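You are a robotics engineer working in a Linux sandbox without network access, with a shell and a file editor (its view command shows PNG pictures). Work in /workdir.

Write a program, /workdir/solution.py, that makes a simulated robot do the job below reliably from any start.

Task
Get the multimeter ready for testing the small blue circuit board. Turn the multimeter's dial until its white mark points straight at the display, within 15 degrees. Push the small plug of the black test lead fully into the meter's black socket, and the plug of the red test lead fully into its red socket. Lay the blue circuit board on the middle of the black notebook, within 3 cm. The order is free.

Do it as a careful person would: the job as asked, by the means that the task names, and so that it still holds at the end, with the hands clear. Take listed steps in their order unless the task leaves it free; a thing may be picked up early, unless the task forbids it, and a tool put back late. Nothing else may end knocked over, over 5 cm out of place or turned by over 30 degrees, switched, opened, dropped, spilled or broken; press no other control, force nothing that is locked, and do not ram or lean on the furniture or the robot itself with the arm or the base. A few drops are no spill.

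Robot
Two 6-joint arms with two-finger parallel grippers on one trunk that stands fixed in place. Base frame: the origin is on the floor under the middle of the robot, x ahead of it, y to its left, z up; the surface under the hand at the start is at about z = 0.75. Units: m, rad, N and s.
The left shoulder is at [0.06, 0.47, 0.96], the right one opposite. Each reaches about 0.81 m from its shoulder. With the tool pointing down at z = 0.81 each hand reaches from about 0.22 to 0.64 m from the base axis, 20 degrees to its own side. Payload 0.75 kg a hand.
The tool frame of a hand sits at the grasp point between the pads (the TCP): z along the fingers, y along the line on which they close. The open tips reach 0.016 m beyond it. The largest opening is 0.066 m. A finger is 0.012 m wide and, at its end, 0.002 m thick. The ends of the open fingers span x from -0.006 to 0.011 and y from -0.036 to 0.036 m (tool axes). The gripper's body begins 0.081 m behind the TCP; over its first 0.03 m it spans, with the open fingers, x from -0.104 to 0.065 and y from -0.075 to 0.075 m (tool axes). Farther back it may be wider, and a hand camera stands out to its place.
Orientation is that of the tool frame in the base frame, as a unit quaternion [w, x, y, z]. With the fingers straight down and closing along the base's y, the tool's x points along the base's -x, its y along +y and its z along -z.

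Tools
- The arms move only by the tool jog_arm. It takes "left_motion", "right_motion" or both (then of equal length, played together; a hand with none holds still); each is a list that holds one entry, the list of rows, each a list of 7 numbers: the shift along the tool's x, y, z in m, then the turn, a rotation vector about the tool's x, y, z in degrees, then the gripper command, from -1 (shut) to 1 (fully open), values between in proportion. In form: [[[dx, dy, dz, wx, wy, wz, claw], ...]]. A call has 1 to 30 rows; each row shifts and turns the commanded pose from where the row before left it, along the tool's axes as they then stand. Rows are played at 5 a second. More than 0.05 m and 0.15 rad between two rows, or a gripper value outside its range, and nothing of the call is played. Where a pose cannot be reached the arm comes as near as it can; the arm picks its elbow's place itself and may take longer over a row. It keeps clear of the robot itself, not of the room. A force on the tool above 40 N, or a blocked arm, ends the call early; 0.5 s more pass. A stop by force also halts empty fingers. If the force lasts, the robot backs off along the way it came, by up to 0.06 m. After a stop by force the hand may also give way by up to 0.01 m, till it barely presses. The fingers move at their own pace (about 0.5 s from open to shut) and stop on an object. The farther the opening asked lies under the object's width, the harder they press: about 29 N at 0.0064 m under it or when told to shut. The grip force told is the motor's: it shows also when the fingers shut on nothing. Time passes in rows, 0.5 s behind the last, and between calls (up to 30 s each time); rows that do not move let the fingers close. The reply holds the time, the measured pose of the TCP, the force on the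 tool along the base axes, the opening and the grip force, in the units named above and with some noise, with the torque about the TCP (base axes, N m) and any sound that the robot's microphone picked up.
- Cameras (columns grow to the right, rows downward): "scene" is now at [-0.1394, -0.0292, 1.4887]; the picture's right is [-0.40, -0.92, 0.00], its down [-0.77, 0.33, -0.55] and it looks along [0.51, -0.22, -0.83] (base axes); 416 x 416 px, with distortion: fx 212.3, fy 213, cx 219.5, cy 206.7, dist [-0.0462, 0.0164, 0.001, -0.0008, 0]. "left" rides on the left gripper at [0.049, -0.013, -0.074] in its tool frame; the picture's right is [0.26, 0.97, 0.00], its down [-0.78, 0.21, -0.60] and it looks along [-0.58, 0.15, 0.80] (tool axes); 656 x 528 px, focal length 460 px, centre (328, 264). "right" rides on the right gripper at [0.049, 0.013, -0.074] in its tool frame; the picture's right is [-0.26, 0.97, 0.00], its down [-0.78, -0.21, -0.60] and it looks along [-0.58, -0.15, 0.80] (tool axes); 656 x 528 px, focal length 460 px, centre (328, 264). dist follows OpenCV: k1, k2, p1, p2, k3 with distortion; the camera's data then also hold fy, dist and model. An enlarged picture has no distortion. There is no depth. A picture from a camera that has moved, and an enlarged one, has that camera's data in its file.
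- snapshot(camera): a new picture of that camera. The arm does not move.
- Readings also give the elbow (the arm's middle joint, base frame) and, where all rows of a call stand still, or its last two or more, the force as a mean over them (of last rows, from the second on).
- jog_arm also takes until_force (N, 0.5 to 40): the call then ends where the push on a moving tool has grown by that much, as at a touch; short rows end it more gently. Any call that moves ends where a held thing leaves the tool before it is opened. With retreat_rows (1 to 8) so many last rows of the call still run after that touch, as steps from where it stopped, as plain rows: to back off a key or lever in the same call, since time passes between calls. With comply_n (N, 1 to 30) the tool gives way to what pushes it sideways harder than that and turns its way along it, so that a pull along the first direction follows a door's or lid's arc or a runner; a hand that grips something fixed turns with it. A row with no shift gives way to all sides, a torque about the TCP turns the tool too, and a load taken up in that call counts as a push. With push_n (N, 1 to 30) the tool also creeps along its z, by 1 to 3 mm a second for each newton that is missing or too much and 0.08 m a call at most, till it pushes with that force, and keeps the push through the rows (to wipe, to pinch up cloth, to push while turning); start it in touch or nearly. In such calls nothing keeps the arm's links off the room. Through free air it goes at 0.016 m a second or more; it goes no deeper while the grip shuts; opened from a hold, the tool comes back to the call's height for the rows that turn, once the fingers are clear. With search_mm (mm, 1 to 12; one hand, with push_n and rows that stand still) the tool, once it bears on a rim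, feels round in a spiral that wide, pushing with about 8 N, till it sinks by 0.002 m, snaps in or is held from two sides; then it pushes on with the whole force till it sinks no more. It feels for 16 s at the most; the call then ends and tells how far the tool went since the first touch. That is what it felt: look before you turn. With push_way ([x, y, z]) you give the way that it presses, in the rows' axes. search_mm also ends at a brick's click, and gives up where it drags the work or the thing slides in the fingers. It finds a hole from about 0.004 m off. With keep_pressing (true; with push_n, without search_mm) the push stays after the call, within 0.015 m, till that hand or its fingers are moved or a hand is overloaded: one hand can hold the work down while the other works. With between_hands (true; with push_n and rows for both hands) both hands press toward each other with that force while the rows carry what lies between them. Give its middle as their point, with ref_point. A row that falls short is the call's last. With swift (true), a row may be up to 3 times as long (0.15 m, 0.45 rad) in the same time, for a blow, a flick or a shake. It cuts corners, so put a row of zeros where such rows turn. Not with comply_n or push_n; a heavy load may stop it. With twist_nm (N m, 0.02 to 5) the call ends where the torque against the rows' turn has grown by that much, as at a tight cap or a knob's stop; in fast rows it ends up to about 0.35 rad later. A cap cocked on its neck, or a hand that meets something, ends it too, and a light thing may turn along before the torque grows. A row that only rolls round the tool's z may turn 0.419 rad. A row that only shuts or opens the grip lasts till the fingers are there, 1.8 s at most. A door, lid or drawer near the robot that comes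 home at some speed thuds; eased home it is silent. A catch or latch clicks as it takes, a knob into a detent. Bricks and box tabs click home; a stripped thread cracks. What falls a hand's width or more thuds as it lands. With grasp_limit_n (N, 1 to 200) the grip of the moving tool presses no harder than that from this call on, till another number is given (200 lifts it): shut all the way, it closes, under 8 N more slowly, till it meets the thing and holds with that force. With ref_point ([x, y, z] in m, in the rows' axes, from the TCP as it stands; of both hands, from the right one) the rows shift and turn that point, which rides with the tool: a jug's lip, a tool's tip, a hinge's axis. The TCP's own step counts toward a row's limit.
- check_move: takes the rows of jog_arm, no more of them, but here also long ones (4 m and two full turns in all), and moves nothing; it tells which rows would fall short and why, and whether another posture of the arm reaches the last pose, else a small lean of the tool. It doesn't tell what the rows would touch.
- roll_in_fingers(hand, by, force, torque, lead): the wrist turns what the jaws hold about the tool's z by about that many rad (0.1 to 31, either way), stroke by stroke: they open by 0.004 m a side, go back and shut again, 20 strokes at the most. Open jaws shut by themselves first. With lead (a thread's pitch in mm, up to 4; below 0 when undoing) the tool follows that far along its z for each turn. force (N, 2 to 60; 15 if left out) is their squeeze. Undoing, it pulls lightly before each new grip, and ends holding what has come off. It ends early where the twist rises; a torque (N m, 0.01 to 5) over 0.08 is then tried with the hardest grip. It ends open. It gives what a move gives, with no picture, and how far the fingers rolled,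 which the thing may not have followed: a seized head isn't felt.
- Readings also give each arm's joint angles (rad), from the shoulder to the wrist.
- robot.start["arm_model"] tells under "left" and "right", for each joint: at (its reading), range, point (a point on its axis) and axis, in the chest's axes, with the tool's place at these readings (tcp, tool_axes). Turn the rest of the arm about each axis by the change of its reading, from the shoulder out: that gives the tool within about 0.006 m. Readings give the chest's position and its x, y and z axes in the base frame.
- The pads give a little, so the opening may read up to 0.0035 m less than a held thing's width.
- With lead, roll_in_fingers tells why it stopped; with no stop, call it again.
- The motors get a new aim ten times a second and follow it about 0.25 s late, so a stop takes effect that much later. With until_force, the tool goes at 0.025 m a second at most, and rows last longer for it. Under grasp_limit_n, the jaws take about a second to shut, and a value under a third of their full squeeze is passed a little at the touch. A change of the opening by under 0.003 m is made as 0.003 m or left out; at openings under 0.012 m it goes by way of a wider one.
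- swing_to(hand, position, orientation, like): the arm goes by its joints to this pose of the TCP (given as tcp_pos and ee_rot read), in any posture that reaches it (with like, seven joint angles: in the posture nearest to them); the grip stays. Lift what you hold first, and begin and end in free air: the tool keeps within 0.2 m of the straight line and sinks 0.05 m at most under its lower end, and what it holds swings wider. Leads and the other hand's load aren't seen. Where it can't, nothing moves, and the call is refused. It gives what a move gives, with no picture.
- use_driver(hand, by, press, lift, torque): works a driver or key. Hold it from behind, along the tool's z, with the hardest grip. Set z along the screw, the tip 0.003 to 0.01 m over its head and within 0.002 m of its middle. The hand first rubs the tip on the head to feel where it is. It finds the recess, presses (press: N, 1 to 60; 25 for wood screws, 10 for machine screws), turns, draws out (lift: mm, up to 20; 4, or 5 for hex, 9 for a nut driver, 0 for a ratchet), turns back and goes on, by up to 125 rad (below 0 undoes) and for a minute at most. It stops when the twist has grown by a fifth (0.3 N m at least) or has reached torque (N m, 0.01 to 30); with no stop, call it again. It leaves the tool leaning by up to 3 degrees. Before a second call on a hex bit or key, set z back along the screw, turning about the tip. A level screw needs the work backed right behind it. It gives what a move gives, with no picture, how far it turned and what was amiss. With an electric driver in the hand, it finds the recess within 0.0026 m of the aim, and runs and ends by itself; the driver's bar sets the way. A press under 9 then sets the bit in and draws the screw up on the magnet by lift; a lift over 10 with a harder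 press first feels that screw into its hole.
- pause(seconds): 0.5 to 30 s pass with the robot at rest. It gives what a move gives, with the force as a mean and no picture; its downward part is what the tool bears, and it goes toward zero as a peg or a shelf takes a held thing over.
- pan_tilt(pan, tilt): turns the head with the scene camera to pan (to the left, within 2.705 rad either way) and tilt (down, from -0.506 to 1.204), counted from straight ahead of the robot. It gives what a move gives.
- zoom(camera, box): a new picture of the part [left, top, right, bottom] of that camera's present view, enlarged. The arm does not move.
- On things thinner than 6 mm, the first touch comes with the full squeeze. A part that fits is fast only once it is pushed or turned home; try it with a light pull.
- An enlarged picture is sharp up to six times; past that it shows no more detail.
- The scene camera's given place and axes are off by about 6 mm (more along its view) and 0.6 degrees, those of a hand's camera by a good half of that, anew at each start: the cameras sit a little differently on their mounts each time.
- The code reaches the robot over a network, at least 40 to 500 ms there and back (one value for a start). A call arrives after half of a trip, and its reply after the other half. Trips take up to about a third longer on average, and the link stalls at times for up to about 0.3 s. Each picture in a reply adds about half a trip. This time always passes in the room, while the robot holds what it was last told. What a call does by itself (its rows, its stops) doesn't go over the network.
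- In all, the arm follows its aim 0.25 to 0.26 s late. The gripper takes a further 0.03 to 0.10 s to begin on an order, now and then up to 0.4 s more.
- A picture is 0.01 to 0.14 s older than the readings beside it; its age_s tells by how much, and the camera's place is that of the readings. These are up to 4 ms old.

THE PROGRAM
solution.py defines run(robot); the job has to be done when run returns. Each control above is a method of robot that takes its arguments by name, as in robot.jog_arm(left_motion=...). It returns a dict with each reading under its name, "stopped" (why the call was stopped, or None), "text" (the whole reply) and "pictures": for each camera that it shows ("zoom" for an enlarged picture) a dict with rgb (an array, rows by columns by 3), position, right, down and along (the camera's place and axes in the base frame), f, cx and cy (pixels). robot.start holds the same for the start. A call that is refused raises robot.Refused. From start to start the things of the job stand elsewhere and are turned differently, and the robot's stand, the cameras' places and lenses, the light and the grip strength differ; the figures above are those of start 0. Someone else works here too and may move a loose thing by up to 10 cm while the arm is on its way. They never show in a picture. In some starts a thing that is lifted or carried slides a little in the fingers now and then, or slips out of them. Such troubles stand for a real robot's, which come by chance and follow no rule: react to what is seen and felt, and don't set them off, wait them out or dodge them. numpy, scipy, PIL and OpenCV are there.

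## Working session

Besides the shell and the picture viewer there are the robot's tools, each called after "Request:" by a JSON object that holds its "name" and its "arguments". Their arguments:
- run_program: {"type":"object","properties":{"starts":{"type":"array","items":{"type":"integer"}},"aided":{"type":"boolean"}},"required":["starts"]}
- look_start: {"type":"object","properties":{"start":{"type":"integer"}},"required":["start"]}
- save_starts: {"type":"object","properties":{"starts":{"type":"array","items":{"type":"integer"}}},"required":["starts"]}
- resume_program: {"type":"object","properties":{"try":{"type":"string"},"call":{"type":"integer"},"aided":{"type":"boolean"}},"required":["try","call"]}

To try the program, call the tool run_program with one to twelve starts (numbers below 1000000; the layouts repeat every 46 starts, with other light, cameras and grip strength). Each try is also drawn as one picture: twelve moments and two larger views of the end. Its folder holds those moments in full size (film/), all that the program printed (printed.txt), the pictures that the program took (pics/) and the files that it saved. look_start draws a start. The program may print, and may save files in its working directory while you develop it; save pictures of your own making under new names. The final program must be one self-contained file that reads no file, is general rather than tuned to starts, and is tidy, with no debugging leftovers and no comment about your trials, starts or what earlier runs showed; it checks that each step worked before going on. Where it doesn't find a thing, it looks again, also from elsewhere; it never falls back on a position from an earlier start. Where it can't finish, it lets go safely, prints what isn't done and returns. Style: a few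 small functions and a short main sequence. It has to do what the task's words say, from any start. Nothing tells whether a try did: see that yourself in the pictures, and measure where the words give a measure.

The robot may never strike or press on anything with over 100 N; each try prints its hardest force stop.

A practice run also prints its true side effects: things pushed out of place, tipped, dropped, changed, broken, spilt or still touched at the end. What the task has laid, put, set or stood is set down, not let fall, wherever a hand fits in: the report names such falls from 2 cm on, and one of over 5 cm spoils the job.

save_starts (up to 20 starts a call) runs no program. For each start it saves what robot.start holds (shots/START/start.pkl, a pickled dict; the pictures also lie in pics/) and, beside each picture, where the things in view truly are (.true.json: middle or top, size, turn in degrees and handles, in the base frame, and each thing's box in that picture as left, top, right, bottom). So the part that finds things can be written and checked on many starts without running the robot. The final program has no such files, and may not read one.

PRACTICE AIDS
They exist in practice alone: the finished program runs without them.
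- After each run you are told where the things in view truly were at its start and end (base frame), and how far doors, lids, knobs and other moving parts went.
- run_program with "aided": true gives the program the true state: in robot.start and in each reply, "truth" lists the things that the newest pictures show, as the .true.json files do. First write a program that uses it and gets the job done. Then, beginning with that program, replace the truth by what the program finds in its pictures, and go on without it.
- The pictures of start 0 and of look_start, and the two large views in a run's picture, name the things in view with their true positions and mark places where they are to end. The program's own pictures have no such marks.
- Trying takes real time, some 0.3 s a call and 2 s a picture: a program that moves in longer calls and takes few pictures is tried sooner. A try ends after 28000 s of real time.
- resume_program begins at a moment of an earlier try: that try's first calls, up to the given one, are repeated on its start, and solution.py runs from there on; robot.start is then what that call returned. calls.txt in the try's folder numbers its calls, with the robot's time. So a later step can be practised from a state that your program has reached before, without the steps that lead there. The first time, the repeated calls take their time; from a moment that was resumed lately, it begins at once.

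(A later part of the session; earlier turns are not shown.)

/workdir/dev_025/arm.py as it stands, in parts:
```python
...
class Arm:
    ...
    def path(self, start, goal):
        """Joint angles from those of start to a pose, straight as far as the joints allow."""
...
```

Request:
{"name": "run_program", "arguments": {"starts": [34,35,36,37,38,39,40,41,42,43,44,45]}}

```text
start 34: the program ran to its end; ended at 347 s after 194 calls; force stops 0; side effects: none; picture: runs/081_start34/film.png
truly, at the start (base frame, m): range dial middle [0.334, 0.081, 0.78], turned to 45.0 degrees (shut 0.0, open 270.0); test lead plug middle [0.442, 0.042, 0.757], turned -57.0 degrees; multimeter middle [0.338, 0.081, 0.763], turned -89.0 degrees; salvaged circuit board middle [0.385, -0.03, 0.754], turned 167.0 degrees; notebook middle [0.59, -0.025, 0.756], turned 7.0 degrees; test probe middle [0.342, -0.16, 0.755], turned -90.0 degrees; spare circuit board middle [0.42, -0.14, 0.754], turned -90.0 degrees; test lead middle [0.282, 0.113, 0.746]; ruler middle [0.476, -0.26, 0.751], turned -90.0 degrees; glass fuse middle [0.542, -0.203, 0.757], turned -98.0 degrees; test lead middle [0.345, 0.301, 0.752]; test probe middle [0.398, 0.29, 0.755], turned -90.0 degrees; blown fuse middle [0.582, -0.204, 0.757], turned -88.0 degrees; case screw middle [0.566, 0.147, 0.756], turned -50.0 degrees; case screw middle [0.552, 0.157, 0.756], turned 50.0 degrees; glass fuse middle [0.622, -0.205, 0.757], turned -78.0 degrees
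truly, at the end (base frame, m): range dial middle [0.334, 0.086, 0.78], turned to 135.0 degrees (shut 0.0, open 270.0); test lead plug middle [0.286, 0.077, 0.784], turned -89.0 degrees; multimeter middle [0.338, 0.086, 0.763], turned -89.0 degrees; test lead plug middle [0.306, 0.071, 0.784], turned -179.0 degrees; salvaged circuit board middle [0.588, -0.027, 0.767], turned 129.0 degrees; notebook middle [0.59, -0.025, 0.756], turned 7.0 degrees; steel parts dish middle [0.35, -0.38, 0.771], turned -90.0 degrees; test lead middle [0.352, 0.289, 0.757]; test probe middle [0.398, 0.29, 0.755], turned -90.0 degrees; test probe middle [0.342, -0.16, 0.755], turned -90.0 degrees; test lead middle [0.267, 0.118, 0.747]; ruler middle [0.476, -0.26, 0.751], turned -90.0 degrees; spare circuit board middle [0.42, -0.14, 0.754], turned -90.0 degrees; small battery middle [0.511, 0.296, 0.759], turned -87.0 degrees; power resistor middle [0.536, -0.308, 0.758], turned -84.0 degrees; small battery middle [0.529, 0.238, 0.759], turned -78.0 degrees
truly, parts that move: range dial turns from 0 (shut) to 270 (open) degrees: 45 at the start, 44.8 to 135.1 on the way, 135 at the end
All done.

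start 35: the program ran to its end; ended at 442 s after 232 calls; force stops 0; side effects: none; picture: runs/081_start35/film.png
truly, at the start (base frame, m): range dial middle [0.334, 0.027, 0.78], turned to 45.0 degrees (shut 0.0, open 270.0); test lead plug middle [0.46, -0.079, 0.757], turned 163.0 degrees; multimeter middle [0.335, 0.031, 0.763], turned -12.0 degrees; salvaged circuit board middle [0.438, -0.02, 0.754], turned -23.0 degrees; notebook middle [0.607, -0.109, 0.756], turned -85.0 degrees; test lead middle [0.325, 0.17, 0.752]; test probe middle [0.342, -0.21, 0.755], turned -90.0 degrees; spare circuit board middle [0.42, -0.19, 0.754], turned -90.0 degrees; test lead middle [0.421, -0.111, 0.757]; test probe middle [0.402, 0.24, 0.755], turned -90.0 degrees; small battery middle [0.511, 0.246, 0.759], turned -87.0 degrees; small battery middle [0.529, 0.188, 0.759], turned -78.0 degrees; ruler middle [0.476, -0.31, 0.751], turned -90.0 degrees; case screw middle [0.552, 0.107, 0.756], turned 50.0 degrees; small battery middle [0.545, 0.245, 0.759], turned -91.0 degrees; glass fuse middle [0.542, -0.253, 0.757], turned -98.0 degrees
truly, at the end (base frame, m): range dial middle [0.333, 0.024, 0.78], turned to 135.0 degrees (shut 0.0, open 270.0); test lead plug middle [0.337, -0.032, 0.784], turned 94.0 degrees; multimeter middle [0.334, 0.028, 0.763], turned -13.0 degrees; test lead plug middle [0.334, -0.011, 0.784], turned -13.0 degrees; salvaged circuit board middle [0.597, -0.103, 0.767], turned 32.0 degrees; notebook middle [0.607, -0.109, 0.756], turned -85.0 degrees; steel parts dish middle [0.35, -0.43, 0.771], turned -90.0 degrees; test probe middle [0.342, -0.21, 0.755], turned -90.0 degrees; test probe middle [0.402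, 0.24, 0.755], turned -90.0 degrees; test lead middle [0.327, 0.17, 0.754]; spare circuit board middle [0.42, -0.19, 0.754], turned -90.0 degrees; ruler middle [0.476, -0.31, 0.751], turned -90.0 degrees; test lead middle [0.377, -0.105, 0.756]; small battery middle [0.511, 0.246, 0.759], turned -87.0 degrees; power resistor middle [0.536, -0.358, 0.758], turned -84.0 degrees; glass fuse middle [0.542, -0.253, 0.757], turned -98.0 degrees
truly, parts that move: range dial turns from 0 (shut) to 270 (open) degrees: 45 at the start, 44.6 to 135 on the way, 135 at the end
All done.

start 36: the program ran to its end; ended at 401 s after 227 calls; force stops 0; side effects: none; picture: runs/081_start36/film.png
truly, at the start (base frame, m): range dial middle [0.422, 0.127, 0.78], turned to 45.0 degrees (shut 0.0, open 270.0); multimeter middle [0.426, 0.126, 0.763], turned -106.0 degrees; test lead plug middle [0.376, 0.041, 0.757], turned 116.0 degrees; salvaged circuit board middle [0.445, 0.013, 0.754], turned -177.0 degrees; notebook middle [0.619, -0.054, 0.756], turned -86.0 degrees; test probe middle [0.34, -0.16, 0.756], turned -90.0 degrees; spare circuit board middle [0.42, -0.14, 0.754], turned -90.0 degrees; test lead middle [0.379, 0.188, 0.756]; ruler middle [0.476, -0.26, 0.751], turned -90.0 degrees; test probe middle [0.401, 0.29, 0.756], turned -89.0 degrees; glass fuse middle [0.542, -0.202, 0.757], turned -98.0 degrees; steel parts dish middle [0.35, -0.38, 0.771], turned -90.0 degrees; blown fuse middle [0.582, -0.204, 0.757], turned -88.0 degrees; test lead middle [0.226, -0.006, 0.685]; small battery middle [0.529, 0.238, 0.759], turned -78.0 degrees; small battery middle [0.511, 0.296, 0.759], turned -87.0 degrees
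truly, at the end (base frame, m): range dial middle [0.421, 0.129, 0.78], turned to 135.0 degrees (shut 0.0, open 270.0); test lead plug middle [0.366, 0.128, 0.784], turned -14.0 degrees; multimeter middle [0.425, 0.129, 0.763], turned -103.0 degrees; test lead plug middle [0.388, 0.119, 0.784], turned 122.0 degrees; salvaged circuit board middle [0.609, -0.061, 0.767], turned 126.0 degrees; notebook middle [0.619, -0.054, 0.756], turned -86.0 degrees; steel parts dish middle [0.35, -0.38, 0.771], turned -90.0 degrees; test probe middle [0.401, 0.29, 0.756], turned -89.0 degrees; test lead middle [0.377, 0.208, 0.758]; test probe middle [0.34, -0.16, 0.756], turned -90.0 degrees; ruler middle [0.476, -0.26, 0.751], turned -90.0 degrees; spare circuit board middle [0.42, -0.14, 0.754], turned -90.0 degrees; small battery middle [0.529, 0.238, 0.759], turned -78.0 degrees; power resistor middle [0.536, -0.308, 0.758], turned -84.0 degrees; small battery middle [0.545, 0.295, 0.759], turned -91.0 degrees; battery tray middle [0.56, 0.27, 0.758], turned -88.0 degrees
truly, parts that move: range dial turns from 0 (shut) to 270 (open) degrees: 45 at the start, 44.7 to 135.4 on the way, 135 at the end
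Trouble: the right arm was stopped: stopped in row 16 (right hand): the held thing left the tool; the commanded pose is now the measured one.
All done.

start 37: the program ran to its end; ended at 448 s after 225 calls; force stops 0; side effects: none; picture: runs/081_start37/film.png
truly, at the start (base frame, m): range dial middle [0.415, 0.073, 0.78], turned to 45.0 degrees (shut 0.0, open 270.0); test lead plug middle [0.29, -0.139, 0.757], turned 4.0 degrees; multimeter middle [0.411, 0.072, 0.763], turned 111.0 degrees; test lead plug middle [0.297, 0.003, 0.757], turned -36.0 degrees; salvaged circuit board middle [0.461, -0.101, 0.754], turned 24.0 degrees; notebook middle [0.636, -0.071, 0.756], turned -7.0 degrees; test lead middle [0.343, 0.188, 0.744]; test probe middle [0.448, 0.24, 0.755], turned -90.0 degrees; test probe middle [0.391, -0.21, 0.756], turned -90.0 degrees; small battery middle [0.579, 0.188, 0.759], turned -78.0 degrees; spare circuit board middle [0.47, -0.19, 0.754], turned -90.0 degrees; case screw middle [0.602, 0.108, 0.756], turned 50.0 degrees; small battery middle [0.561, 0.246, 0.759], turned -87.0 degrees; test lead middle [0.268, -0.076, 0.679]; case screw middle [0.616, 0.097, 0.756], turned -50.0 degrees; screw tray middle [0.625, 0.1, 0.756], turned -94.0 degrees
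truly, at the end (base frame, m): range dial middle [0.408, 0.075, 0.78], turned to 135.0 degrees (shut 0.0, open 270.0); test lead plug middle [0.445, 0.112, 0.784], turned -67.0 degrees; multimeter middle [0.404, 0.074, 0.763], turned 112.0 degrees; test lead plug middle [0.429, 0.099, 0.784], turned 20.0 degrees; salvaged circuit board middle [0.63, -0.076, 0.767], turned 33.0 degrees; notebook middle [0.636, -0.071, 0.756], turned -7.0 degrees; test lead middle [0.371, 0.188, 0.757]; steel parts dish middle [0.4, -0.43, 0.771], turned -90.0 degrees; test probe middle [0.391, -0.209, 0.755], turned -82.0 degrees; test probe middle [0.448, 0.24, 0.755], turned -90.0 degrees; spare circuit board middle [0.47, -0.19, 0.754], turned -90.0 degrees; ruler middle [0.526, -0.31, 0.751], turned -90.0 degrees; small battery middle [0.561, 0.246, 0.759], turned -87.0 degrees; test lead middle [0.304, 0.012, 0.74]; glass fuse middle [0.592, -0.252, 0.757], turned -98.0 degrees; small battery middle [0.595, 0.245, 0.759], turned -91.0 degrees
truly, parts that move: range dial turns from 0 (shut) to 270 (open) degrees: 45 at the start, 44.4 to 135.2 on the way, 135 at the end
All done.

start 38: the program ran to its end; ended at 385 s after 196 calls; force stops 0; side effects: none; picture: runs/081_start38/film.png
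truly, at the start (base frame, m): range dial middle [0.366, -0.039, 0.78], turned to 45.0 degrees (shut 0.0, open 270.0); multimeter middle [0.362, -0.038, 0.763], turned 78.0 degrees; salvaged circuit board middle [0.454, -0.165, 0.754], turned 53.0 degrees; notebook middle [0.626, -0.141, 0.756], turned -98.0 degrees; test lead middle [0.315, 0.142, 0.754]; test probe middle [0.342, -0.26, 0.755], turned -90.0 degrees; spare circuit board middle [0.42, -0.24, 0.754], turned -90.0 degrees; test probe middle [0.398, 0.19, 0.755], turned -90.0 degrees; test lead middle [0.246, -0.05, 0.746]; small battery middle [0.529, 0.138, 0.759], turned -78.0 degrees; case screw middle [0.552, 0.057, 0.756], turned 50.0 degrees; small battery middle [0.511, 0.196, 0.759], turned -87.0 degrees; case screw middle [0.566, 0.047, 0.756], turned -50.0 degrees; ruler middle [0.476, -0.36, 0.751], turned -90.0 degrees; glass fuse middle [0.542, -0.303, 0.757], turned -98.0 degrees; screw tray middle [0.575, 0.05, 0.756], turned -94.0 degrees
truly, at the end (base frame, m): range dial middle [0.371, -0.038, 0.78], turned to 135.0 degrees (shut 0.0, open 270.0); test lead plug middle [0.42, -0.039, 0.784], turned 80.0 degrees; multimeter middle [0.367, -0.037, 0.763], turned 79.0 degrees; test lead plug middle [0.402, -0.031, 0.784], turned 4.0 degrees; salvaged circuit board middle [0.622, -0.145, 0.767], turned 29.0 degrees; notebook middle [0.626, -0.141, 0.756], turned -98.0 degrees; test probe middle [0.342, -0.26, 0.755], turned -90.0 degrees; steel parts dish middle [0.35, -0.48, 0.771], turned -90.0 degrees; spare circuit board middle [0.42, -0.24, 0.754], turned -90.0 degrees; test probe middle [0.398, 0.19, 0.755], turned -90.0 degrees; test lead middle [0.338, 0.133, 0.757];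 ruler middle [0.476, -0.36, 0.751], turned -90.0 degrees; test lead middle [0.275, -0.039, 0.751]; small battery middle [0.511, 0.196, 0.759], turned -87.0 degrees; glass fuse middle [0.542, -0.303, 0.757], turned -98.0 degrees; power resistor middle [0.536, -0.408, 0.758], turned -84.0 degrees
truly, parts that move: range dial turns from 0 (shut) to 270 (open) degrees: 45 at the start, 45 to 135.2 on the way, 135 at the end
All done.

start 39: the program ran to its end; ended at 431 s after 220 calls; force stops 0; side effects: none; picture: runs/081_start39/film.png
truly, at the start (base frame, m): range dial middle [0.425, -0.019, 0.78], turned to 45.0 degrees (shut 0.0, open 270.0); multimeter middle [0.424, -0.023, 0.763], turned 170.0 degrees; test lead plug middle [0.276, 0.102, 0.757], turned -91.0 degrees; salvaged circuit board middle [0.415, -0.167, 0.754], turned -24.0 degrees; notebook middle [0.643, -0.141, 0.756], turned -93.0 degrees; spare circuit board middle [0.42, -0.24, 0.754], turned -90.0 degrees; glass fuse middle [0.542, -0.303, 0.757], turned -98.0 degrees; ruler middle [0.476, -0.36, 0.751], turned -90.0 degrees; test probe middle [0.342, -0.26, 0.755], turned -89.0 degrees; blown fuse middle [0.582, -0.304, 0.757], turned -88.0 degrees; power resistor middle [0.536, -0.408, 0.758], turned -84.0 degrees; parts tray middle [0.585, -0.37, 0.758], turned -92.0 degrees; glass fuse middle [0.622, -0.305, 0.757], turned -78.0 degrees; power resistor middle [0.58, -0.41, 0.758], turned -89.0 degrees; steel parts dish middle [0.35, -0.48, 0.771], turned -90.0 degrees; power resistor middle [0.623, -0.411, 0.758], turned -94.0 degrees
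truly, at the end (base frame, m): range dial middle [0.425, -0.015, 0.78], turned to 135.1 degrees (shut 0.0, open 270.0); test lead plug middle [0.42, 0.04, 0.784], turned -99.0 degrees; multimeter middle [0.424, -0.019, 0.763], turned 169.0 degrees; test lead plug middle [0.411, 0.022, 0.784], turned -13.0 degrees; salvaged circuit board middle [0.639, -0.138, 0.767], turned -61.0 degrees; notebook middle [0.643, -0.141, 0.756], turned -93.0 degrees; test probe middle [0.342, -0.26, 0.755], turned -89.0 degrees; steel parts dish middle [0.35, -0.48, 0.771], turned -90.0 degrees; test lead middle [0.38, 0.192, 0.755]; spare circuit board middle [0.42, -0.24, 0.754], turned -90.0 degrees; test probe middle [0.398, 0.19, 0.755], turned -90.0 degrees; ruler middle [0.476, -0.36, 0.751], turned -90.0 degrees; small battery middle [0.511, 0.196, 0.759], turned -87.0 degrees; glass fuse middle [0.542, -0.303, 0.757], turned -98.0 degrees; test lead middle [0.257, -0.024, 0.725]; small battery middle [0.545, 0.195, 0.759], turned -91.0 degrees
truly, parts that move: range dial turns from 0 (shut) to 270 (open) degrees: 45 at the start, 43.4 to 135.8 on the way, 135.1 at the end; computer power button slides from 0 (shut) to 2 (open) mm: -0 at the start, -0 to -0 on the way, -0 at the end
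All done.

start 40: the program ran to its end; ended at 378 s after 194 calls; force stops 0; side effects: none; picture: runs/081_start40/film.png
truly, at the start (base frame, m): range dial middle [0.319, 0.066, 0.78], turned to 45.0 degrees (shut 0.0, open 270.0); multimeter middle [0.323, 0.068, 0.763], turned -63.0 degrees; salvaged circuit board middle [0.326, -0.044, 0.754], turned -7.0 degrees; notebook middle [0.615, -0.094, 0.756], turned -2.0 degrees; test probe middle [0.353, 0.24, 0.756], turned -89.0 degrees; test lead middle [0.309, 0.258, 0.753]; small battery middle [0.461, 0.246, 0.759], turned -87.0 degrees; small battery middle [0.479, 0.188, 0.759], turned -78.0 degrees; small battery middle [0.495, 0.245, 0.759], turned -91.0 degrees; battery tray middle [0.51, 0.22, 0.758], turned -88.0 degrees; small battery middle [0.524, 0.189, 0.759], turned -98.0 degrees; small battery middle [0.529, 0.245, 0.759], turned -95.0 degrees; test probe middle [0.291, -0.21, 0.756], turned -90.0 degrees; spare circuit board middle [0.37, -0.19, 0.754], turned -90.0 degrees; screw tray middle [0.525, 0.1, 0.756], turned -94.0 degrees; computer tower middle [0.601, 0.467, 0.935], turned -90.0 degrees
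truly, at the end (base frame, m): range dial middle [0.317, 0.067, 0.78], turned to 135.1 degrees (shut 0.0, open 270.0); test lead plug middle [0.274, 0.033, 0.784], turned 9.0 degrees; multimeter middle [0.321, 0.069, 0.763], turned -65.0 degrees; test lead plug middle [0.298, 0.042, 0.784], turned -155.0 degrees; salvaged circuit board middle [0.608, -0.095, 0.767], turned -55.0 degrees; notebook middle [0.615, -0.094, 0.756], turned -2.0 degrees; steel parts dish middle [0.3, -0.43, 0.771], turned -90.0 degrees; test probe middle [0.353, 0.24, 0.755], turned -89.0 degrees; test probe middle [0.291, -0.21, 0.756], turned -89.0 degrees; test lead middle [0.306, 0.18, 0.766]; spare circuit board middle [0.37, -0.19, 0.754], turned -90.0 degrees; ruler middle [0.426, -0.31, 0.751], turned -90.0 degrees; computer power button middle [0.455, 0.547, 1.121], slid to -0.0 (shut 0.0, open 0.002); small battery middle [0.461, 0.246, 0.759], turned -87.0 degrees; power resistor middle [0.486, -0.358, 0.758], turned -84.0 degrees; glass fuse middle [0.492, -0.252, 0.757], turned -98.0 degrees
truly, parts that move: range dial turns from 0 (shut) to 270 (open) degrees: 45 at the start, 45 to 135.5 on the way, 135.1 at the end; computer power button slides from 0 (shut) to 2 (open) mm: -0 at the start, -0 to -0 on the way, -0 at the end
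All done.

start 41: the program ran to its end; ended at 413 s after 218 calls; force stops 0; side effects: none; picture: runs/081_start41/film.png
truly, at the start (base frame, m): range dial middle [0.432, -0.003, 0.78], turned to 45.0 degrees (shut 0.0, open 270.0); multimeter middle [0.432, 0.001, 0.763], turned -6.0 degrees; salvaged circuit board middle [0.452, -0.149, 0.754], turned 127.0 degrees; notebook middle [0.629, -0.119, 0.756], turned -70.0 degrees; test lead middle [0.349, 0.14, 0.752]; test probe middle [0.402, 0.19, 0.755], turned -90.0 degrees; small battery middle [0.529, 0.138, 0.759], turned -78.0 degrees; small battery middle [0.511, 0.196, 0.759], turned -87.0 degrees; case screw middle [0.552, 0.057, 0.756], turned 50.0 degrees; small battery middle [0.545, 0.195, 0.759], turned -91.0 degrees; battery tray middle [0.56, 0.17, 0.758], turned -88.0 degrees; small battery middle [0.574, 0.139, 0.759], turned -98.0 degrees; case screw middle [0.566, 0.047, 0.756], turned -50.0 degrees; case screw middle [0.579, 0.056, 0.756], turned 5.0 degrees; screw tray middle [0.575, 0.05, 0.756], turned -94.0 degrees; small battery middle [0.579, 0.195, 0.759], turned -95.0 degrees
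truly, at the end (base frame, m): range dial middle [0.432, -0.003, 0.78], turned to 135.0 degrees (shut 0.0, open 270.0); test lead plug middle [0.441, -0.058, 0.784], turned 85.0 degrees; multimeter middle [0.432, 0.001, 0.763], turned -5.0 degrees; test lead plug middle [0.437, -0.037, 0.784], turned -11.0 degrees; salvaged circuit board middle [0.627, -0.119, 0.767], turned 120.0 degrees; notebook middle [0.629, -0.119, 0.756], turned -70.0 degrees; test probe middle [0.342, -0.258, 0.755], turned -89.0 degrees; steel parts dish middle [0.35, -0.48, 0.771], turned -90.0 degrees; spare circuit board middle [0.42, -0.24, 0.754], turned -90.0 degrees; test probe middle [0.402, 0.19, 0.755], turned -90.0 degrees; test lead middle [0.361, 0.139, 0.754]; ruler middle [0.476, -0.36, 0.751], turned -90.0 degrees; test lead middle [0.353, -0.074, 0.761]; small battery middle [0.511, 0.196, 0.759], turned -87.0 degrees; glass fuse middle [0.542, -0.303, 0.757], turned -98.0 degrees; power resistor middle [0.536, -0.408, 0.758], turned -84.0 degrees
truly, parts that move: range dial turns from 0 (shut) to 270 (open) degrees: 45 at the start, 44.7 to 136.5 on the way, 135 at the end
All done.

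start 42: the program ran to its end; ended at 361 s after 202 calls; force stops 0; side effects: none; picture: runs/081_start42/film.png
truly, at the start (base frame, m): range dial middle [0.357, 0.091, 0.78], turned to 45.0 degrees (shut 0.0, open 270.0); multimeter middle [0.357, 0.095, 0.763], turned 7.0 degrees; salvaged circuit board middle [0.377, -0.046, 0.754], turned -80.0 degrees; notebook middle [0.571, -0.079, 0.756], turned -100.0 degrees; spare circuit board middle [0.37, -0.19, 0.754], turned -90.0 degrees; test lead middle [0.29, 0.158, 0.752]; test probe middle [0.291, -0.21, 0.756], turned -90.0 degrees; test probe middle [0.352, 0.24, 0.755], turned -90.0 degrees; glass fuse middle [0.492, -0.253, 0.757], turned -98.0 degrees; small battery middle [0.479, 0.188, 0.759], turned -78.0 degrees; case screw middle [0.502, 0.107, 0.756], turned 50.0 degrees; ruler middle [0.426, -0.31, 0.751], turned -90.0 degrees; case screw middle [0.516, 0.097, 0.756], turned -50.0 degrees; small battery middle [0.461, 0.246, 0.759], turned -87.0 degrees; blown fuse middle [0.532, -0.254, 0.757], turned -88.0 degrees; screw tray middle [0.525, 0.1, 0.756], turned -94.0 degrees
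truly, at the end (base frame, m): range dial middle [0.355, 0.093, 0.78], turned to 135.0 degrees (shut 0.0, open 270.0); test lead plug middle [0.376, 0.042, 0.784], turned 99.0 degrees; multimeter middle [0.354, 0.097, 0.763], turned 8.0 degrees; test lead plug middle [0.368, 0.06, 0.784], turned 7.0 degrees; salvaged circuit board middle [0.567, -0.081, 0.767], turned -52.0 degrees; notebook middle [0.571, -0.079, 0.756], turned -100.0 degrees; steel parts dish middle [0.3, -0.43, 0.771], turned -90.0 degrees; test probe middle [0.352, 0.24, 0.755], turned -90.0 degrees; test probe middle [0.29, -0.21, 0.756], turned -90.0 degrees; test lead middle [0.298, 0.182, 0.756]; spare circuit board middle [0.37, -0.19, 0.754], turned -90.0 degrees; ruler middle [0.426, -0.31, 0.751], turned -90.0 degrees; small battery middle [0.461, 0.246, 0.759], turned -87.0 degrees; power resistor middle [0.486, -0.358, 0.758], turned -84.0 degrees; small battery middle [0.495, 0.245, 0.759], turned -91.0 degrees; glass fuse middle [0.492, -0.253, 0.757], turned -98.0 degrees
truly, parts that move: range dial turns from 0 (shut) to 270 (open) degrees: 45 at the start, 44.1 to 135.2 on the way, 135 at the end
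All done.

start 43: the program ran to its end; ended at 391 s after 211 calls; force stops 0; side effects: none; picture: runs/081_start43/film.png
truly, at the start (base frame, m): range dial middle [0.436, 0.092, 0.78], turned to 45.0 degrees (shut 0.0, open 270.0); multimeter middle [0.44, 0.093, 0.763], turned -78.0 degrees; test lead plug middle [0.367, 0.218, 0.757], turned 51.0 degrees; salvaged circuit board middle [0.386, -0.066, 0.754], turned -95.0 degrees; notebook middle [0.643, -0.114, 0.756], turned 89.0 degrees; test probe middle [0.403, 0.24, 0.756], turned -89.0 degrees; test lead middle [0.341, 0.275, 0.752]; small battery middle [0.511, 0.246, 0.759], turned -87.0 degrees; small battery middle [0.529, 0.188, 0.759], turned -78.0 degrees; small battery middle [0.545, 0.245, 0.759], turned -91.0 degrees; battery tray middle [0.56, 0.22, 0.758], turned -88.0 degrees; test probe middle [0.341, -0.21, 0.756], turned -90.0 degrees; small battery middle [0.579, 0.245, 0.759], turned -95.0 degrees; small battery middle [0.574, 0.189, 0.759], turned -98.0 degrees; spare circuit board middle [0.42, -0.19, 0.754], turned -90.0 degrees; screw tray middle [0.575, 0.1, 0.756], turned -94.0 degrees
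truly, at the end (base frame, m): range dial middle [0.428, 0.09, 0.78], turned to 135.0 degrees (shut 0.0, open 270.0); test lead plug middle [0.378, 0.066, 0.784], turned 26.0 degrees; multimeter middle [0.432, 0.091, 0.763], turned -80.0 degrees; test lead plug middle [0.402, 0.073, 0.784], turned -151.0 degrees; salvaged circuit board middle [0.641, -0.111, 0.767], turned -60.0 degrees; notebook middle [0.643, -0.114, 0.756], turned 89.0 degrees; test lead middle [0.36, 0.263, 0.756]; steel parts dish middle [0.35, -0.43, 0.771], turned -90.0 degrees; test probe middle [0.342, -0.21, 0.755], turned -89.0 degrees; test probe middle [0.403, 0.24, 0.756], turned -89.0 degrees; spare circuit board middle [0.42, -0.19, 0.754], turned -90.0 degrees; ruler middle [0.476, -0.31, 0.751], turned -90.0 degrees; small battery middle [0.511, 0.246, 0.759], turned -87.0 degrees; power resistor middle [0.536, -0.358, 0.758], turned -84.0 degrees; small battery middle [0.545, 0.245, 0.759], turned -91.0 degrees; glass fuse middle [0.542, -0.253, 0.757], turned -98.0 degrees
truly, parts that move: range dial turns from 0 (shut) to 270 (open) degrees: 45 at the start, 44.6 to 135 on the way, 135 at the end
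Trouble: the blue board is not where it was seen.
All done.

start 44: the program ran to its end; ended at 1456 s after 794 calls; force stops 0; side effects: none; picture: runs/081_start44/film.png
truly, at the start (base frame, m): range dial middle [0.42, -0.037, 0.78], turned to 45.0 degrees (shut 0.0, open 270.0); multimeter middle [0.421, -0.041, 0.763], turned -168.0 degrees; salvaged circuit board middle [0.395, -0.294, 0.754], turned -13.0 degrees; notebook middle [0.613, -0.099, 0.756], turned 82.0 degrees; test lead middle [0.352, 0.195, 0.752]; test probe middle [0.398, 0.19, 0.755], turned -90.0 degrees; test lead middle [0.253, 0.017, 0.746]; test probe middle [0.342, -0.26, 0.755], turned -89.0 degrees; small battery middle [0.529, 0.138, 0.759], turned -78.0 degrees; small battery middle [0.511, 0.196, 0.759], turned -87.0 degrees; spare circuit board middle [0.42, -0.24, 0.754], turned -90.0 degrees; case screw middle [0.552, 0.057, 0.756], turned 50.0 degrees; small battery middle [0.545, 0.195, 0.759], turned -91.0 degrees; case screw middle [0.566, 0.047, 0.756], turned -50.0 degrees; small battery middle [0.574, 0.139, 0.759], turned -98.0 degrees; battery tray middle [0.56, 0.17, 0.758], turned -88.0 degrees
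truly, at the end (base frame, m): range dial middle [0.416, -0.037, 0.78], turned to 135.0 degrees (shut 0.0, open 270.0); test lead plug middle [0.392, 0.013, 0.784], turned -77.0 degrees; multimeter middle [0.417, -0.041, 0.763], turned -169.0 degrees; test lead plug middle [0.395, -0.012, 0.784], turned 82.0 degrees; salvaged circuit board middle [0.365, -0.356, 0.754], turned -14.0 degrees; notebook middle [0.613, -0.099, 0.756], turned 82.0 degrees; test probe middle [0.337, -0.22, 0.755], turned -98.0 degrees; test lead middle [0.364, 0.181, 0.755]; steel parts dish middle [0.35, -0.48, 0.771], turned -90.0 degrees; spare circuit board middle [0.42, -0.24, 0.754], turned -90.0 degrees; test probe middle [0.398, 0.19, 0.755], turned -90.0 degrees; ruler middle [0.471, -0.36, 0.751], turned -92.0 degrees; small battery middle [0.511, 0.196, 0.759], turned -87.0 degrees; glass fuse middle [0.539, -0.323, 0.757], turned -102.0 degrees; power resistor middle [0.523, -0.427, 0.758], turned -91.0 degrees; test lead middle [0.36, -0.039, 0.763]
truly, parts that move: range dial turns from 0 (shut) to 270 (open) degrees: 45 at the start, 44.4 to 135.5 on the way, 135 at the end
Trouble: the blue board is not where it was seen.
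Trouble: the blue board is not in the fingers.
Trouble: the blue board was not found.
Trouble: the blue board was not found.
Trouble: the blue board was not found.
Trouble: the blue board was not found.
Trouble: the blue board is not where it was seen.
Trouble: the blue board is not where it was seen.
Trouble: the blue board was not found.
Trouble: the blue board was not found.
Trouble: the blue board was not found.
Trouble: the blue board was not found.
Trouble: the blue board was not found.
Trouble: the blue board was not found.
Trouble: the blue board is not where it was seen.
Trouble: the blue board is not where it was seen.
Trouble: the blue board was not found.
Trouble: the blue board was not found.
Trouble: the blue board was not found.
Trouble: the blue board was not found.
Trouble: the blue board was not found.
Trouble: the blue board was not found.
Trouble: the blue board is not where it was seen.
Trouble: the blue board is not where it was seen.
Not done: the blue board.

start 45: the program ran to its end; ended at 388 s after 201 calls; force stops 0; side effects: none; picture: runs/081_start45/film.png
truly, at the start (base frame, m): range dial middle [0.29, -0.043, 0.78], turned to 45.0 degrees (shut 0.0, open 270.0); multimeter middle [0.291, -0.039, 0.763], turned -18.0 degrees; test lead plug middle [0.388, 0.088, 0.757], turned -109.0 degrees; salvaged circuit board middle [0.403, -0.14, 0.754], turned -4.0 degrees; notebook middle [0.627, -0.113, 0.756], turned 6.0 degrees; test probe middle [0.4, 0.19, 0.756], turned -90.0 degrees; small battery middle [0.529, 0.138, 0.759], turned -78.0 degrees; case screw middle [0.552, 0.057, 0.756], turned 50.0 degrees; test lead middle [0.416, 0.243, 0.754]; case screw middle [0.566, 0.047, 0.756], turned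 -50.0 degrees; small battery middle [0.511, 0.196, 0.759], turned -87.0 degrees; screw tray middle [0.575, 0.05, 0.756], turned -94.0 degrees; case screw middle [0.579, 0.056, 0.756], turned 5.0 degrees; test probe middle [0.34, -0.26, 0.756], turned -89.0 degrees; small battery middle [0.574, 0.139, 0.759], turned -98.0 degrees; case screw middle [0.593, 0.044, 0.756], turned -10.0 degrees
truly, at the end (base frame, m): range dial middle [0.288, -0.051, 0.78], turned to 135.0 degrees (shut 0.0, open 270.0); test lead plug middle [0.282, -0.104, 0.784], turned 40.0 degrees; multimeter middle [0.29, -0.047, 0.763], turned -19.0 degrees; test lead plug middle [0.291, -0.082, 0.784], turned -93.0 degrees; salvaged circuit board middle [0.624, -0.108, 0.767], turned -56.0 degrees; notebook middle [0.627, -0.113, 0.756], turned 6.0 degrees; test probe middle [0.339, -0.259, 0.756], turned -84.0 degrees; test lead middle [0.378, 0.195, 0.758]; steel parts dish middle [0.35, -0.48, 0.771], turned -90.0 degrees; spare circuit board middle [0.42, -0.24, 0.754], turned -90.0 degrees; test probe middle [0.398, 0.19, 0.755], turned -91.0 degrees; ruler middle [0.476, -0.36, 0.751], turned -90.0 degrees; test lead middle [0.217, -0.154, 0.671]; small battery middle [0.511, 0.196, 0.759], turned -87.0 degrees; glass fuse middle [0.542, -0.303, 0.757], turned -98.0 degrees; power resistor middle [0.536, -0.408, 0.758], turned -84.0 degrees
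truly, parts that move: range dial turns from 0 (shut) to 270 (open) degrees: 45 at the start, 44.2 to 135 on the way, 135 at the end
All done.
```

View /workdir/runs/081_start44/film.png

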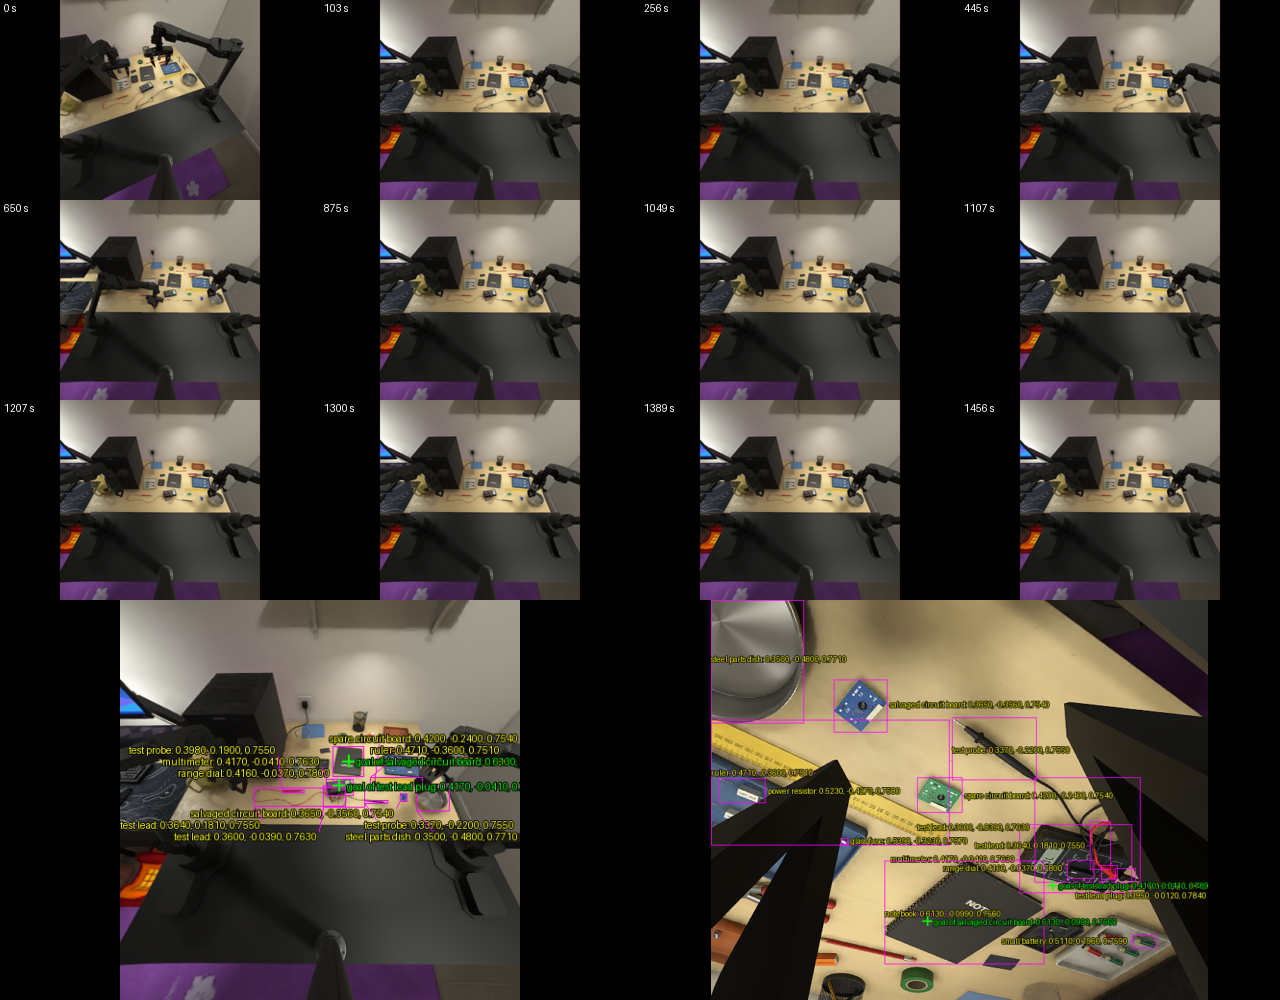

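```bash
cd /workdir && sed -n 1,55p dev/board.py && ls runs/081_start44/pics | wc -l && ls runs/081_start44/pics | head -100 | grep png | tr '\n' ' '
```

```text
LEAD_OPENING = 16 * MM


def find_notebook(bench):
    """The notebook's pose in the last view of the desk."""
    score, notebook = spot_body(bench.desk, "dark", frame([0.55, 0, DESK]), NOTEBOOK, yawed(4, 180), 0.28, 3 * MM)
    trace("notebook", round(score, 2), show(notebook))
    if score < 0.6:
        raise Trouble("the notebook was not found")
    return notebook


def find_board(bench):
    """The blue board, on the desk or on the notebook, and the middle of the notebook's cover."""
    for view, hiders in bench.views():
        score, board = spot_body(view, "blue", frame([0.42, 0, DESK]), BOARD, yawed(10, 180), 0.3, 1.5 * MM, hiders, 2)
        trace("board", round(score, 2), show(board))
        if score > 0.34 - 0.02 * bench.tries:
            notebook = find_notebook(bench)
            if gap(board[:3, 3], [(notebook, NOTEBOOK[0].max(0))]) < 0:
                board[:3, 3] = view.on_plane(view.project(board[:3, 3]), frame(COVER * UP)) + COVER * UP
            return board, np.r_[notebook[:2, 3], COVER]
    raise Trouble("the blue board was not found")


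def see_board(arm, guess, reach):
    """The board's pose within reach of a guess, and the hand's picture that shows it."""
    view = arm.look()
    score, board = spot_body(view, "blue", guess, BOARD, yawed(4, 180), reach, 0.7 * MM, arm.fingers)
    trace("see board", round(score, 2), show(board))
    keep("board", view, P=board, parts="BOARD")
    if score < 0.33:
        raise Trouble("the blue board is not where it was seen")
    return board, view


def beyond_board(spots):
    """How far points in the board's frame lie outside its edge."""
    return np.max(abs(spots[..., :2]) - BOARD[0].max(0)[:2], -1)


def leads_round(view, board, hiders):
    """The pieces of lead on the board and near it, the inmost first, as points in the board's frame."""
    image, seen = view.plan(raised(board, 2 * MM), (0.05, 0.045), 0.5 * MM, hiders)
    spots = plan_point(image, np.dstack(np.indices(seen.shape)[::-1]), 0.5 * MM)
    red, green, blue = np.moveaxis(np.log(image + 10) - np.median(np.log(image[seen] + 10), 0), -1, 0)
    black = (green < np.clip(4 * (blue - red) - 0.8, -0.9, -0.25)) & (shade_of(image, "blue") < 0.3)
    mask = np.uint8(seen & (black | (shade_of(image, "red") > 0.5)))
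    pieces = cv2.connectedComponents(cv2.erode(mask, np.ones((3, 3))))[1]
    labels = np.unique(pieces[(pieces > 0) & (beyond_board(spots) > 5 * MM)])
    return sorted((spots[pieces == label][::3] for label in labels), key=lambda lead: beyond_board(lead).min())


820
000_left.png 000_right.png 000_scene.png 005_scene.png 006_zoom.png 007_zoom.png 008_zoom.png 012_right.png 015_right.png 019_right.png 022_right.png 025_right.png 027_right.png 046_right.png 050_scene.png 051_zoom.png 052_zoom.png 053_zoom.png 056_right.png 058_right.png 062_scene.png 063_zoom.png 064_zoom.png 065_zoom.png 067_scene.png 068_zoom.png 069_zoom.png 070_zoom.png 074_left.png 078_left.png 081_left.png 083_left.png 086_left.png 088_left.png 090_left.png 093_left.png 096_right.png 099_right.png 101_right.png 103_right.png 106_right.png 108_right.png 128_scene.png 129_zoom.png 130_zoom.png 131_zoom.png 133_scene.png 134_zoom.png 135_zoom.png 136_zoom.png 
```

```bash
cd /workdir && python3 - <<'EOF'
import cv2,numpy as np,glob
d='runs/081_start44/pics/'
names=['052_zoom','053_zoom','056_right','058_right','065_zoom','096_right','101_right','106_right','108_right','131_zoom']
import os
allp=sorted(glob.glob(d+'*.png'))
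print([os.path.basename(p)[:-4] for p in allp][50:130])
ims=[]
for n in names:
    im=cv2.resize(cv2.imread(d+n+'.png'),(470,380));cv2.putText(im,n,(5,25),0,0.8,(0,255,255),2);ims.append(im)
ims+= [np.zeros_like(ims[0])]*2
cv2.imwrite('pics/m.png',np.vstack([np.hstack(ims[i:i+4]) for i in (0,4,8)]))
EOF
```

```text
['138_left', '141_left', '143_left', '145_left', '149_right', '151_right', '153_right', '155_right', '159_scene', '160_zoom', '161_zoom', '162_zoom', '164_scene', '165_zoom', '166_zoom', '167_zoom', '169_left', '171_left', '173_left', '176_left', '179_right', '181_right', '183_right', '186_right', '189_scene', '190_zoom', '191_zoom', '192_zoom', '194_scene', '195_zoom', '196_zoom', '197_zoom', '199_left', '201_left', '203_left', '206_left', '209_right', '211_right', '214_right', '216_right', '219_scene', '220_zoom', '221_zoom', '222_zoom', '224_scene', '225_zoom', '226_zoom', '227_zoom', '229_left', '231_left', '233_left', '235_left', '239_right', '241_right', '243_right', '245_right', '248_scene', '249_zoom', '250_zoom', '251_zoom', '253_scene', '254_zoom', '255_zoom', '256_zoom', '258_left', '261_right', '265_scene', '266_zoom', '267_zoom', '268_zoom', '270_scene', '271_zoom', '272_zoom', '273_zoom', '275_left', '277_left', '280_right', '284_scene', '285_zoom', '286_zoom']
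```

View /workdir/pics/m.png

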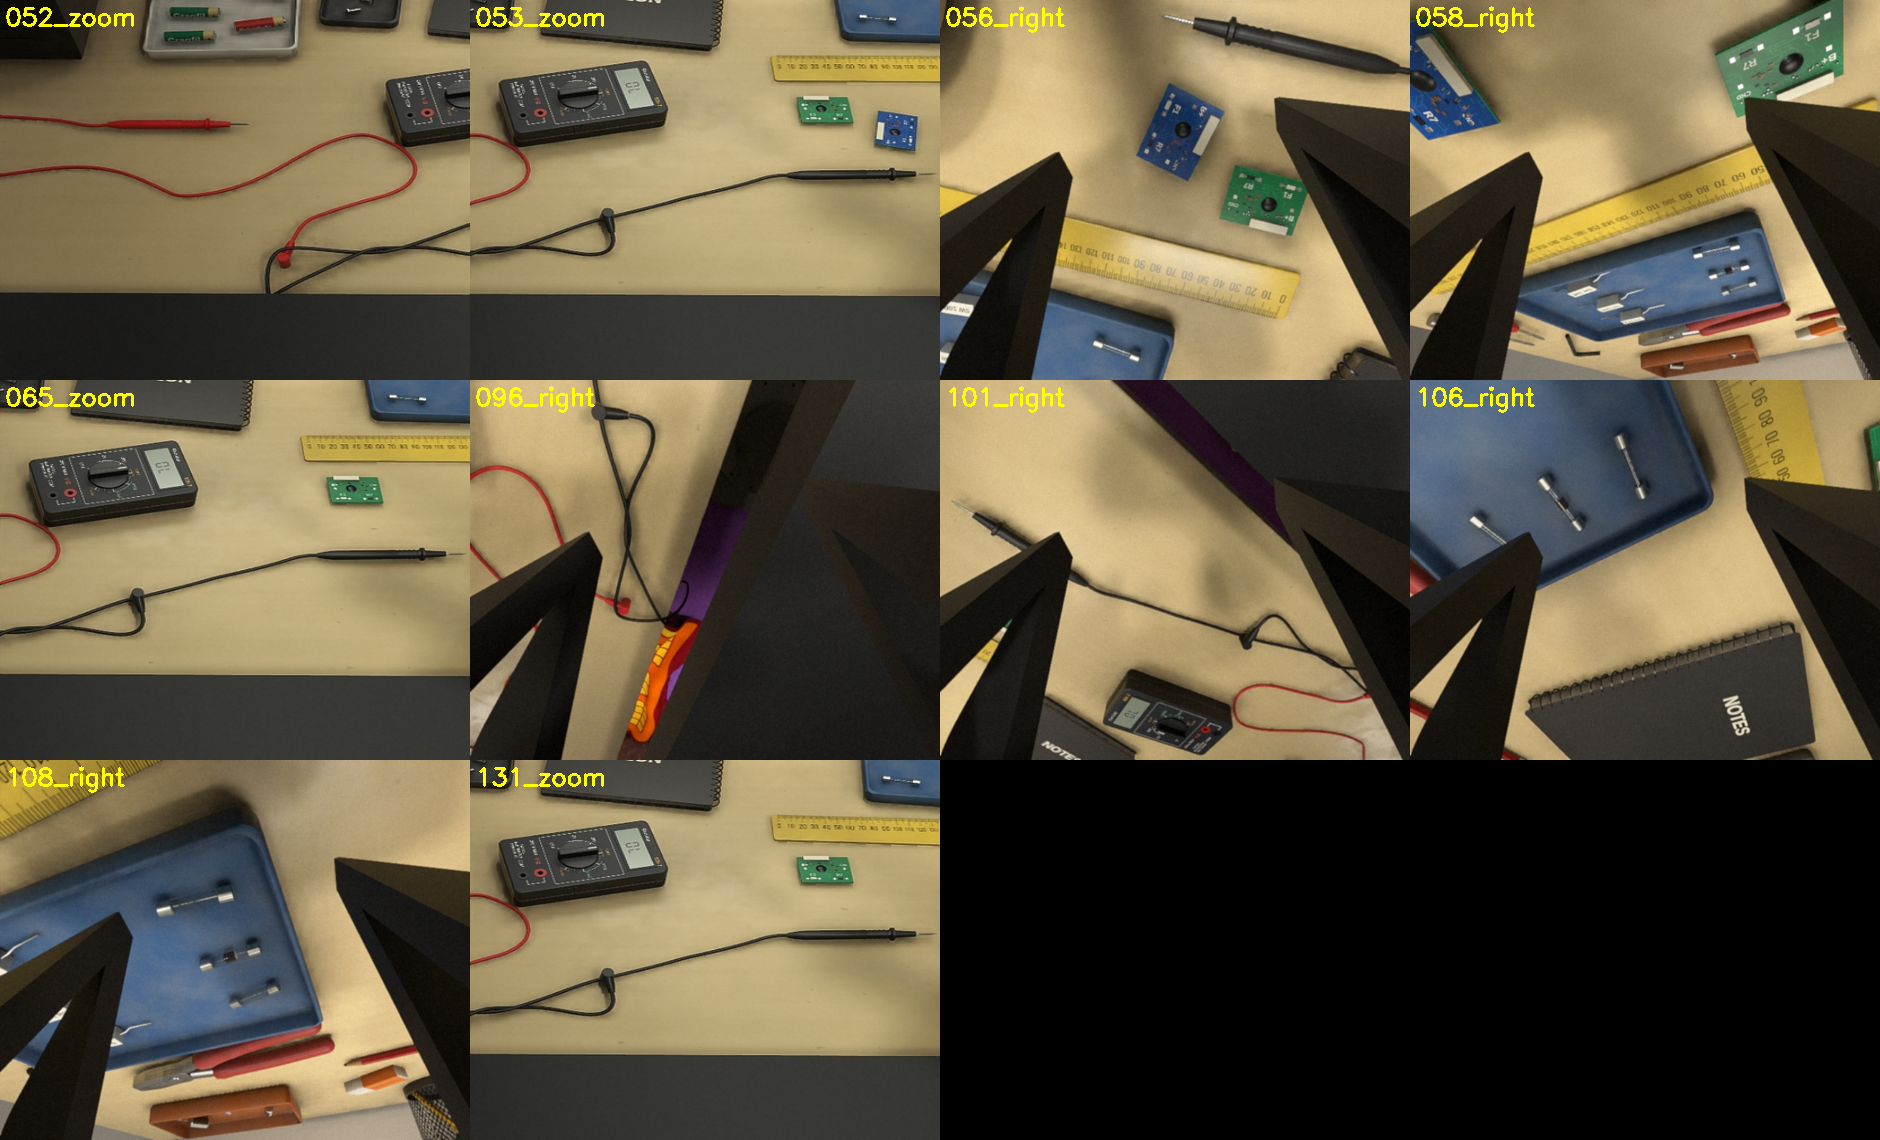

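```bash
cd /workdir && cat dev/dbg.py dev/off.py && cat runs/081_start44/pics/106_right.json | head -c 900; echo; cat runs/081_start44/pics/062_scene.json | head -c 700; ls /tmp/*.py | head -50; ls runs/077_start161/pics | head -20
```

```text
def trace(*words):
    print(*words)


def show(pose):
    return f"{np.round(pose[:3, 3] * 1e3, 1)} yaw {heading(pose):.1f} z {np.round(pose[:3, 2], 3)}"


def draw(view, pose, parts, hiders=(), image=None, colour=(0, 255, 0)):
    image = np.ascontiguousarray(np.clip(view.rgb, 0, 255).astype(np.uint8)) if image is None else image
    points, normals = outline(view, pose, parts, hiders)
    for p in view.project(apply(pose, points)):
        cv2.circle(image, np.int32(p * 8), 10, colour, -1, cv2.LINE_AA, 3)
    return image
import pickle,glob,json,sys,time
from PIL import Image
np.set_printoptions(suppress=True,linewidth=200,precision=4)
def load(path):
    j=json.load(open(path+'.json'));j['rgb']=np.array(Image.open(path+'.png').convert('RGB'));j['position']=np.array(j['position']);return View(j)
def unpack(d):
    v=View.__new__(View);v.rgb=d['rgb'].astype(np.float32);v.pose=d['pose'];v.f=d['f'];v.centre=d['centre'];v.size=np.array(v.rgb.shape[1::-1]);return v
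def sheet(ims,cols,w=480,out='/workdir/pics/m.png'):
    h=int(w*ims[0].shape[0]/ims[0].shape[1]);W=Image.new('RGB',(cols*w,h*((len(ims)+cols-1)//cols)))
    for k,im in enumerate(ims): W.paste(Image.fromarray(np.clip(im,0,255).astype(np.uint8)).resize((w,h),Image.LANCZOS),((k%cols)*w,(k//cols)*h))
    W.save(out)
def views(run,name='views'):
    f=open(run+f'/{name}.pkl','rb');out=[]
    while True:
        try: d=pickle.load(f)
        except (EOFError,pickle.UnpicklingError): return out
        if isinstance(d,dict) and 'jpg' in d: d['rgb']=cv2.imdecode(d['jpg'],1)
        out+=d if isinstance(d,list) else [d]
class Fake:
    def __init__(s,n=1): s.start=pickle.load(open(f'/workdir/shots/{n}/start.pkl','rb'))
{"position": [0.5305, -0.3444, 0.9165], "right": [-0.9338, 0.3552, 0.0443], "down": [0.3204, 0.7744, 0.5456], "along": [0.1595, 0.5236, -0.8369], "f": 459.9, "cx": 328.0, "cy": 264.0, "age_s": 0.041}
{"position": [-0.1329, 0.0, 1.4893], "right": [0.0004, -1.0, 0.0], "down": [-0.8307, -0.0003, -0.5567], "along": [0.5567, 0.0002, -0.8307], "f": 184.3, "cx": 219.5, "cy": 206.7, "fy": 184.9, "dist": [-0.0462, 0.0164, 0.001, -0.0008, 0], "model": "radial", "age_s": 0.016}/tmp/c1.py
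/tmp/coll.py
/tmp/e.py
/tmp/ed1.py
/tmp/ed2.py
/tmp/ed3.py
/tmp/ed4.py
/tmp/ed5.py
/tmp/ed6.py
/tmp/ev1.py
/tmp/ev2.py
/tmp/ev3.py
/tmp/sol_keep.py
/tmp/st1.py
/tmp/sw.py
000_left.json
000_left.png
000_right.json
000_right.png
000_scene.json
000_scene.png
005_scene.json
005_scene.png
006_zoom.json
006_zoom.png
007_zoom.json
007_zoom.png
008_zoom.json
008_zoom.png
012_left.json
012_left.png
015_left.json
015_left.png
017_left.json
017_left.png
```

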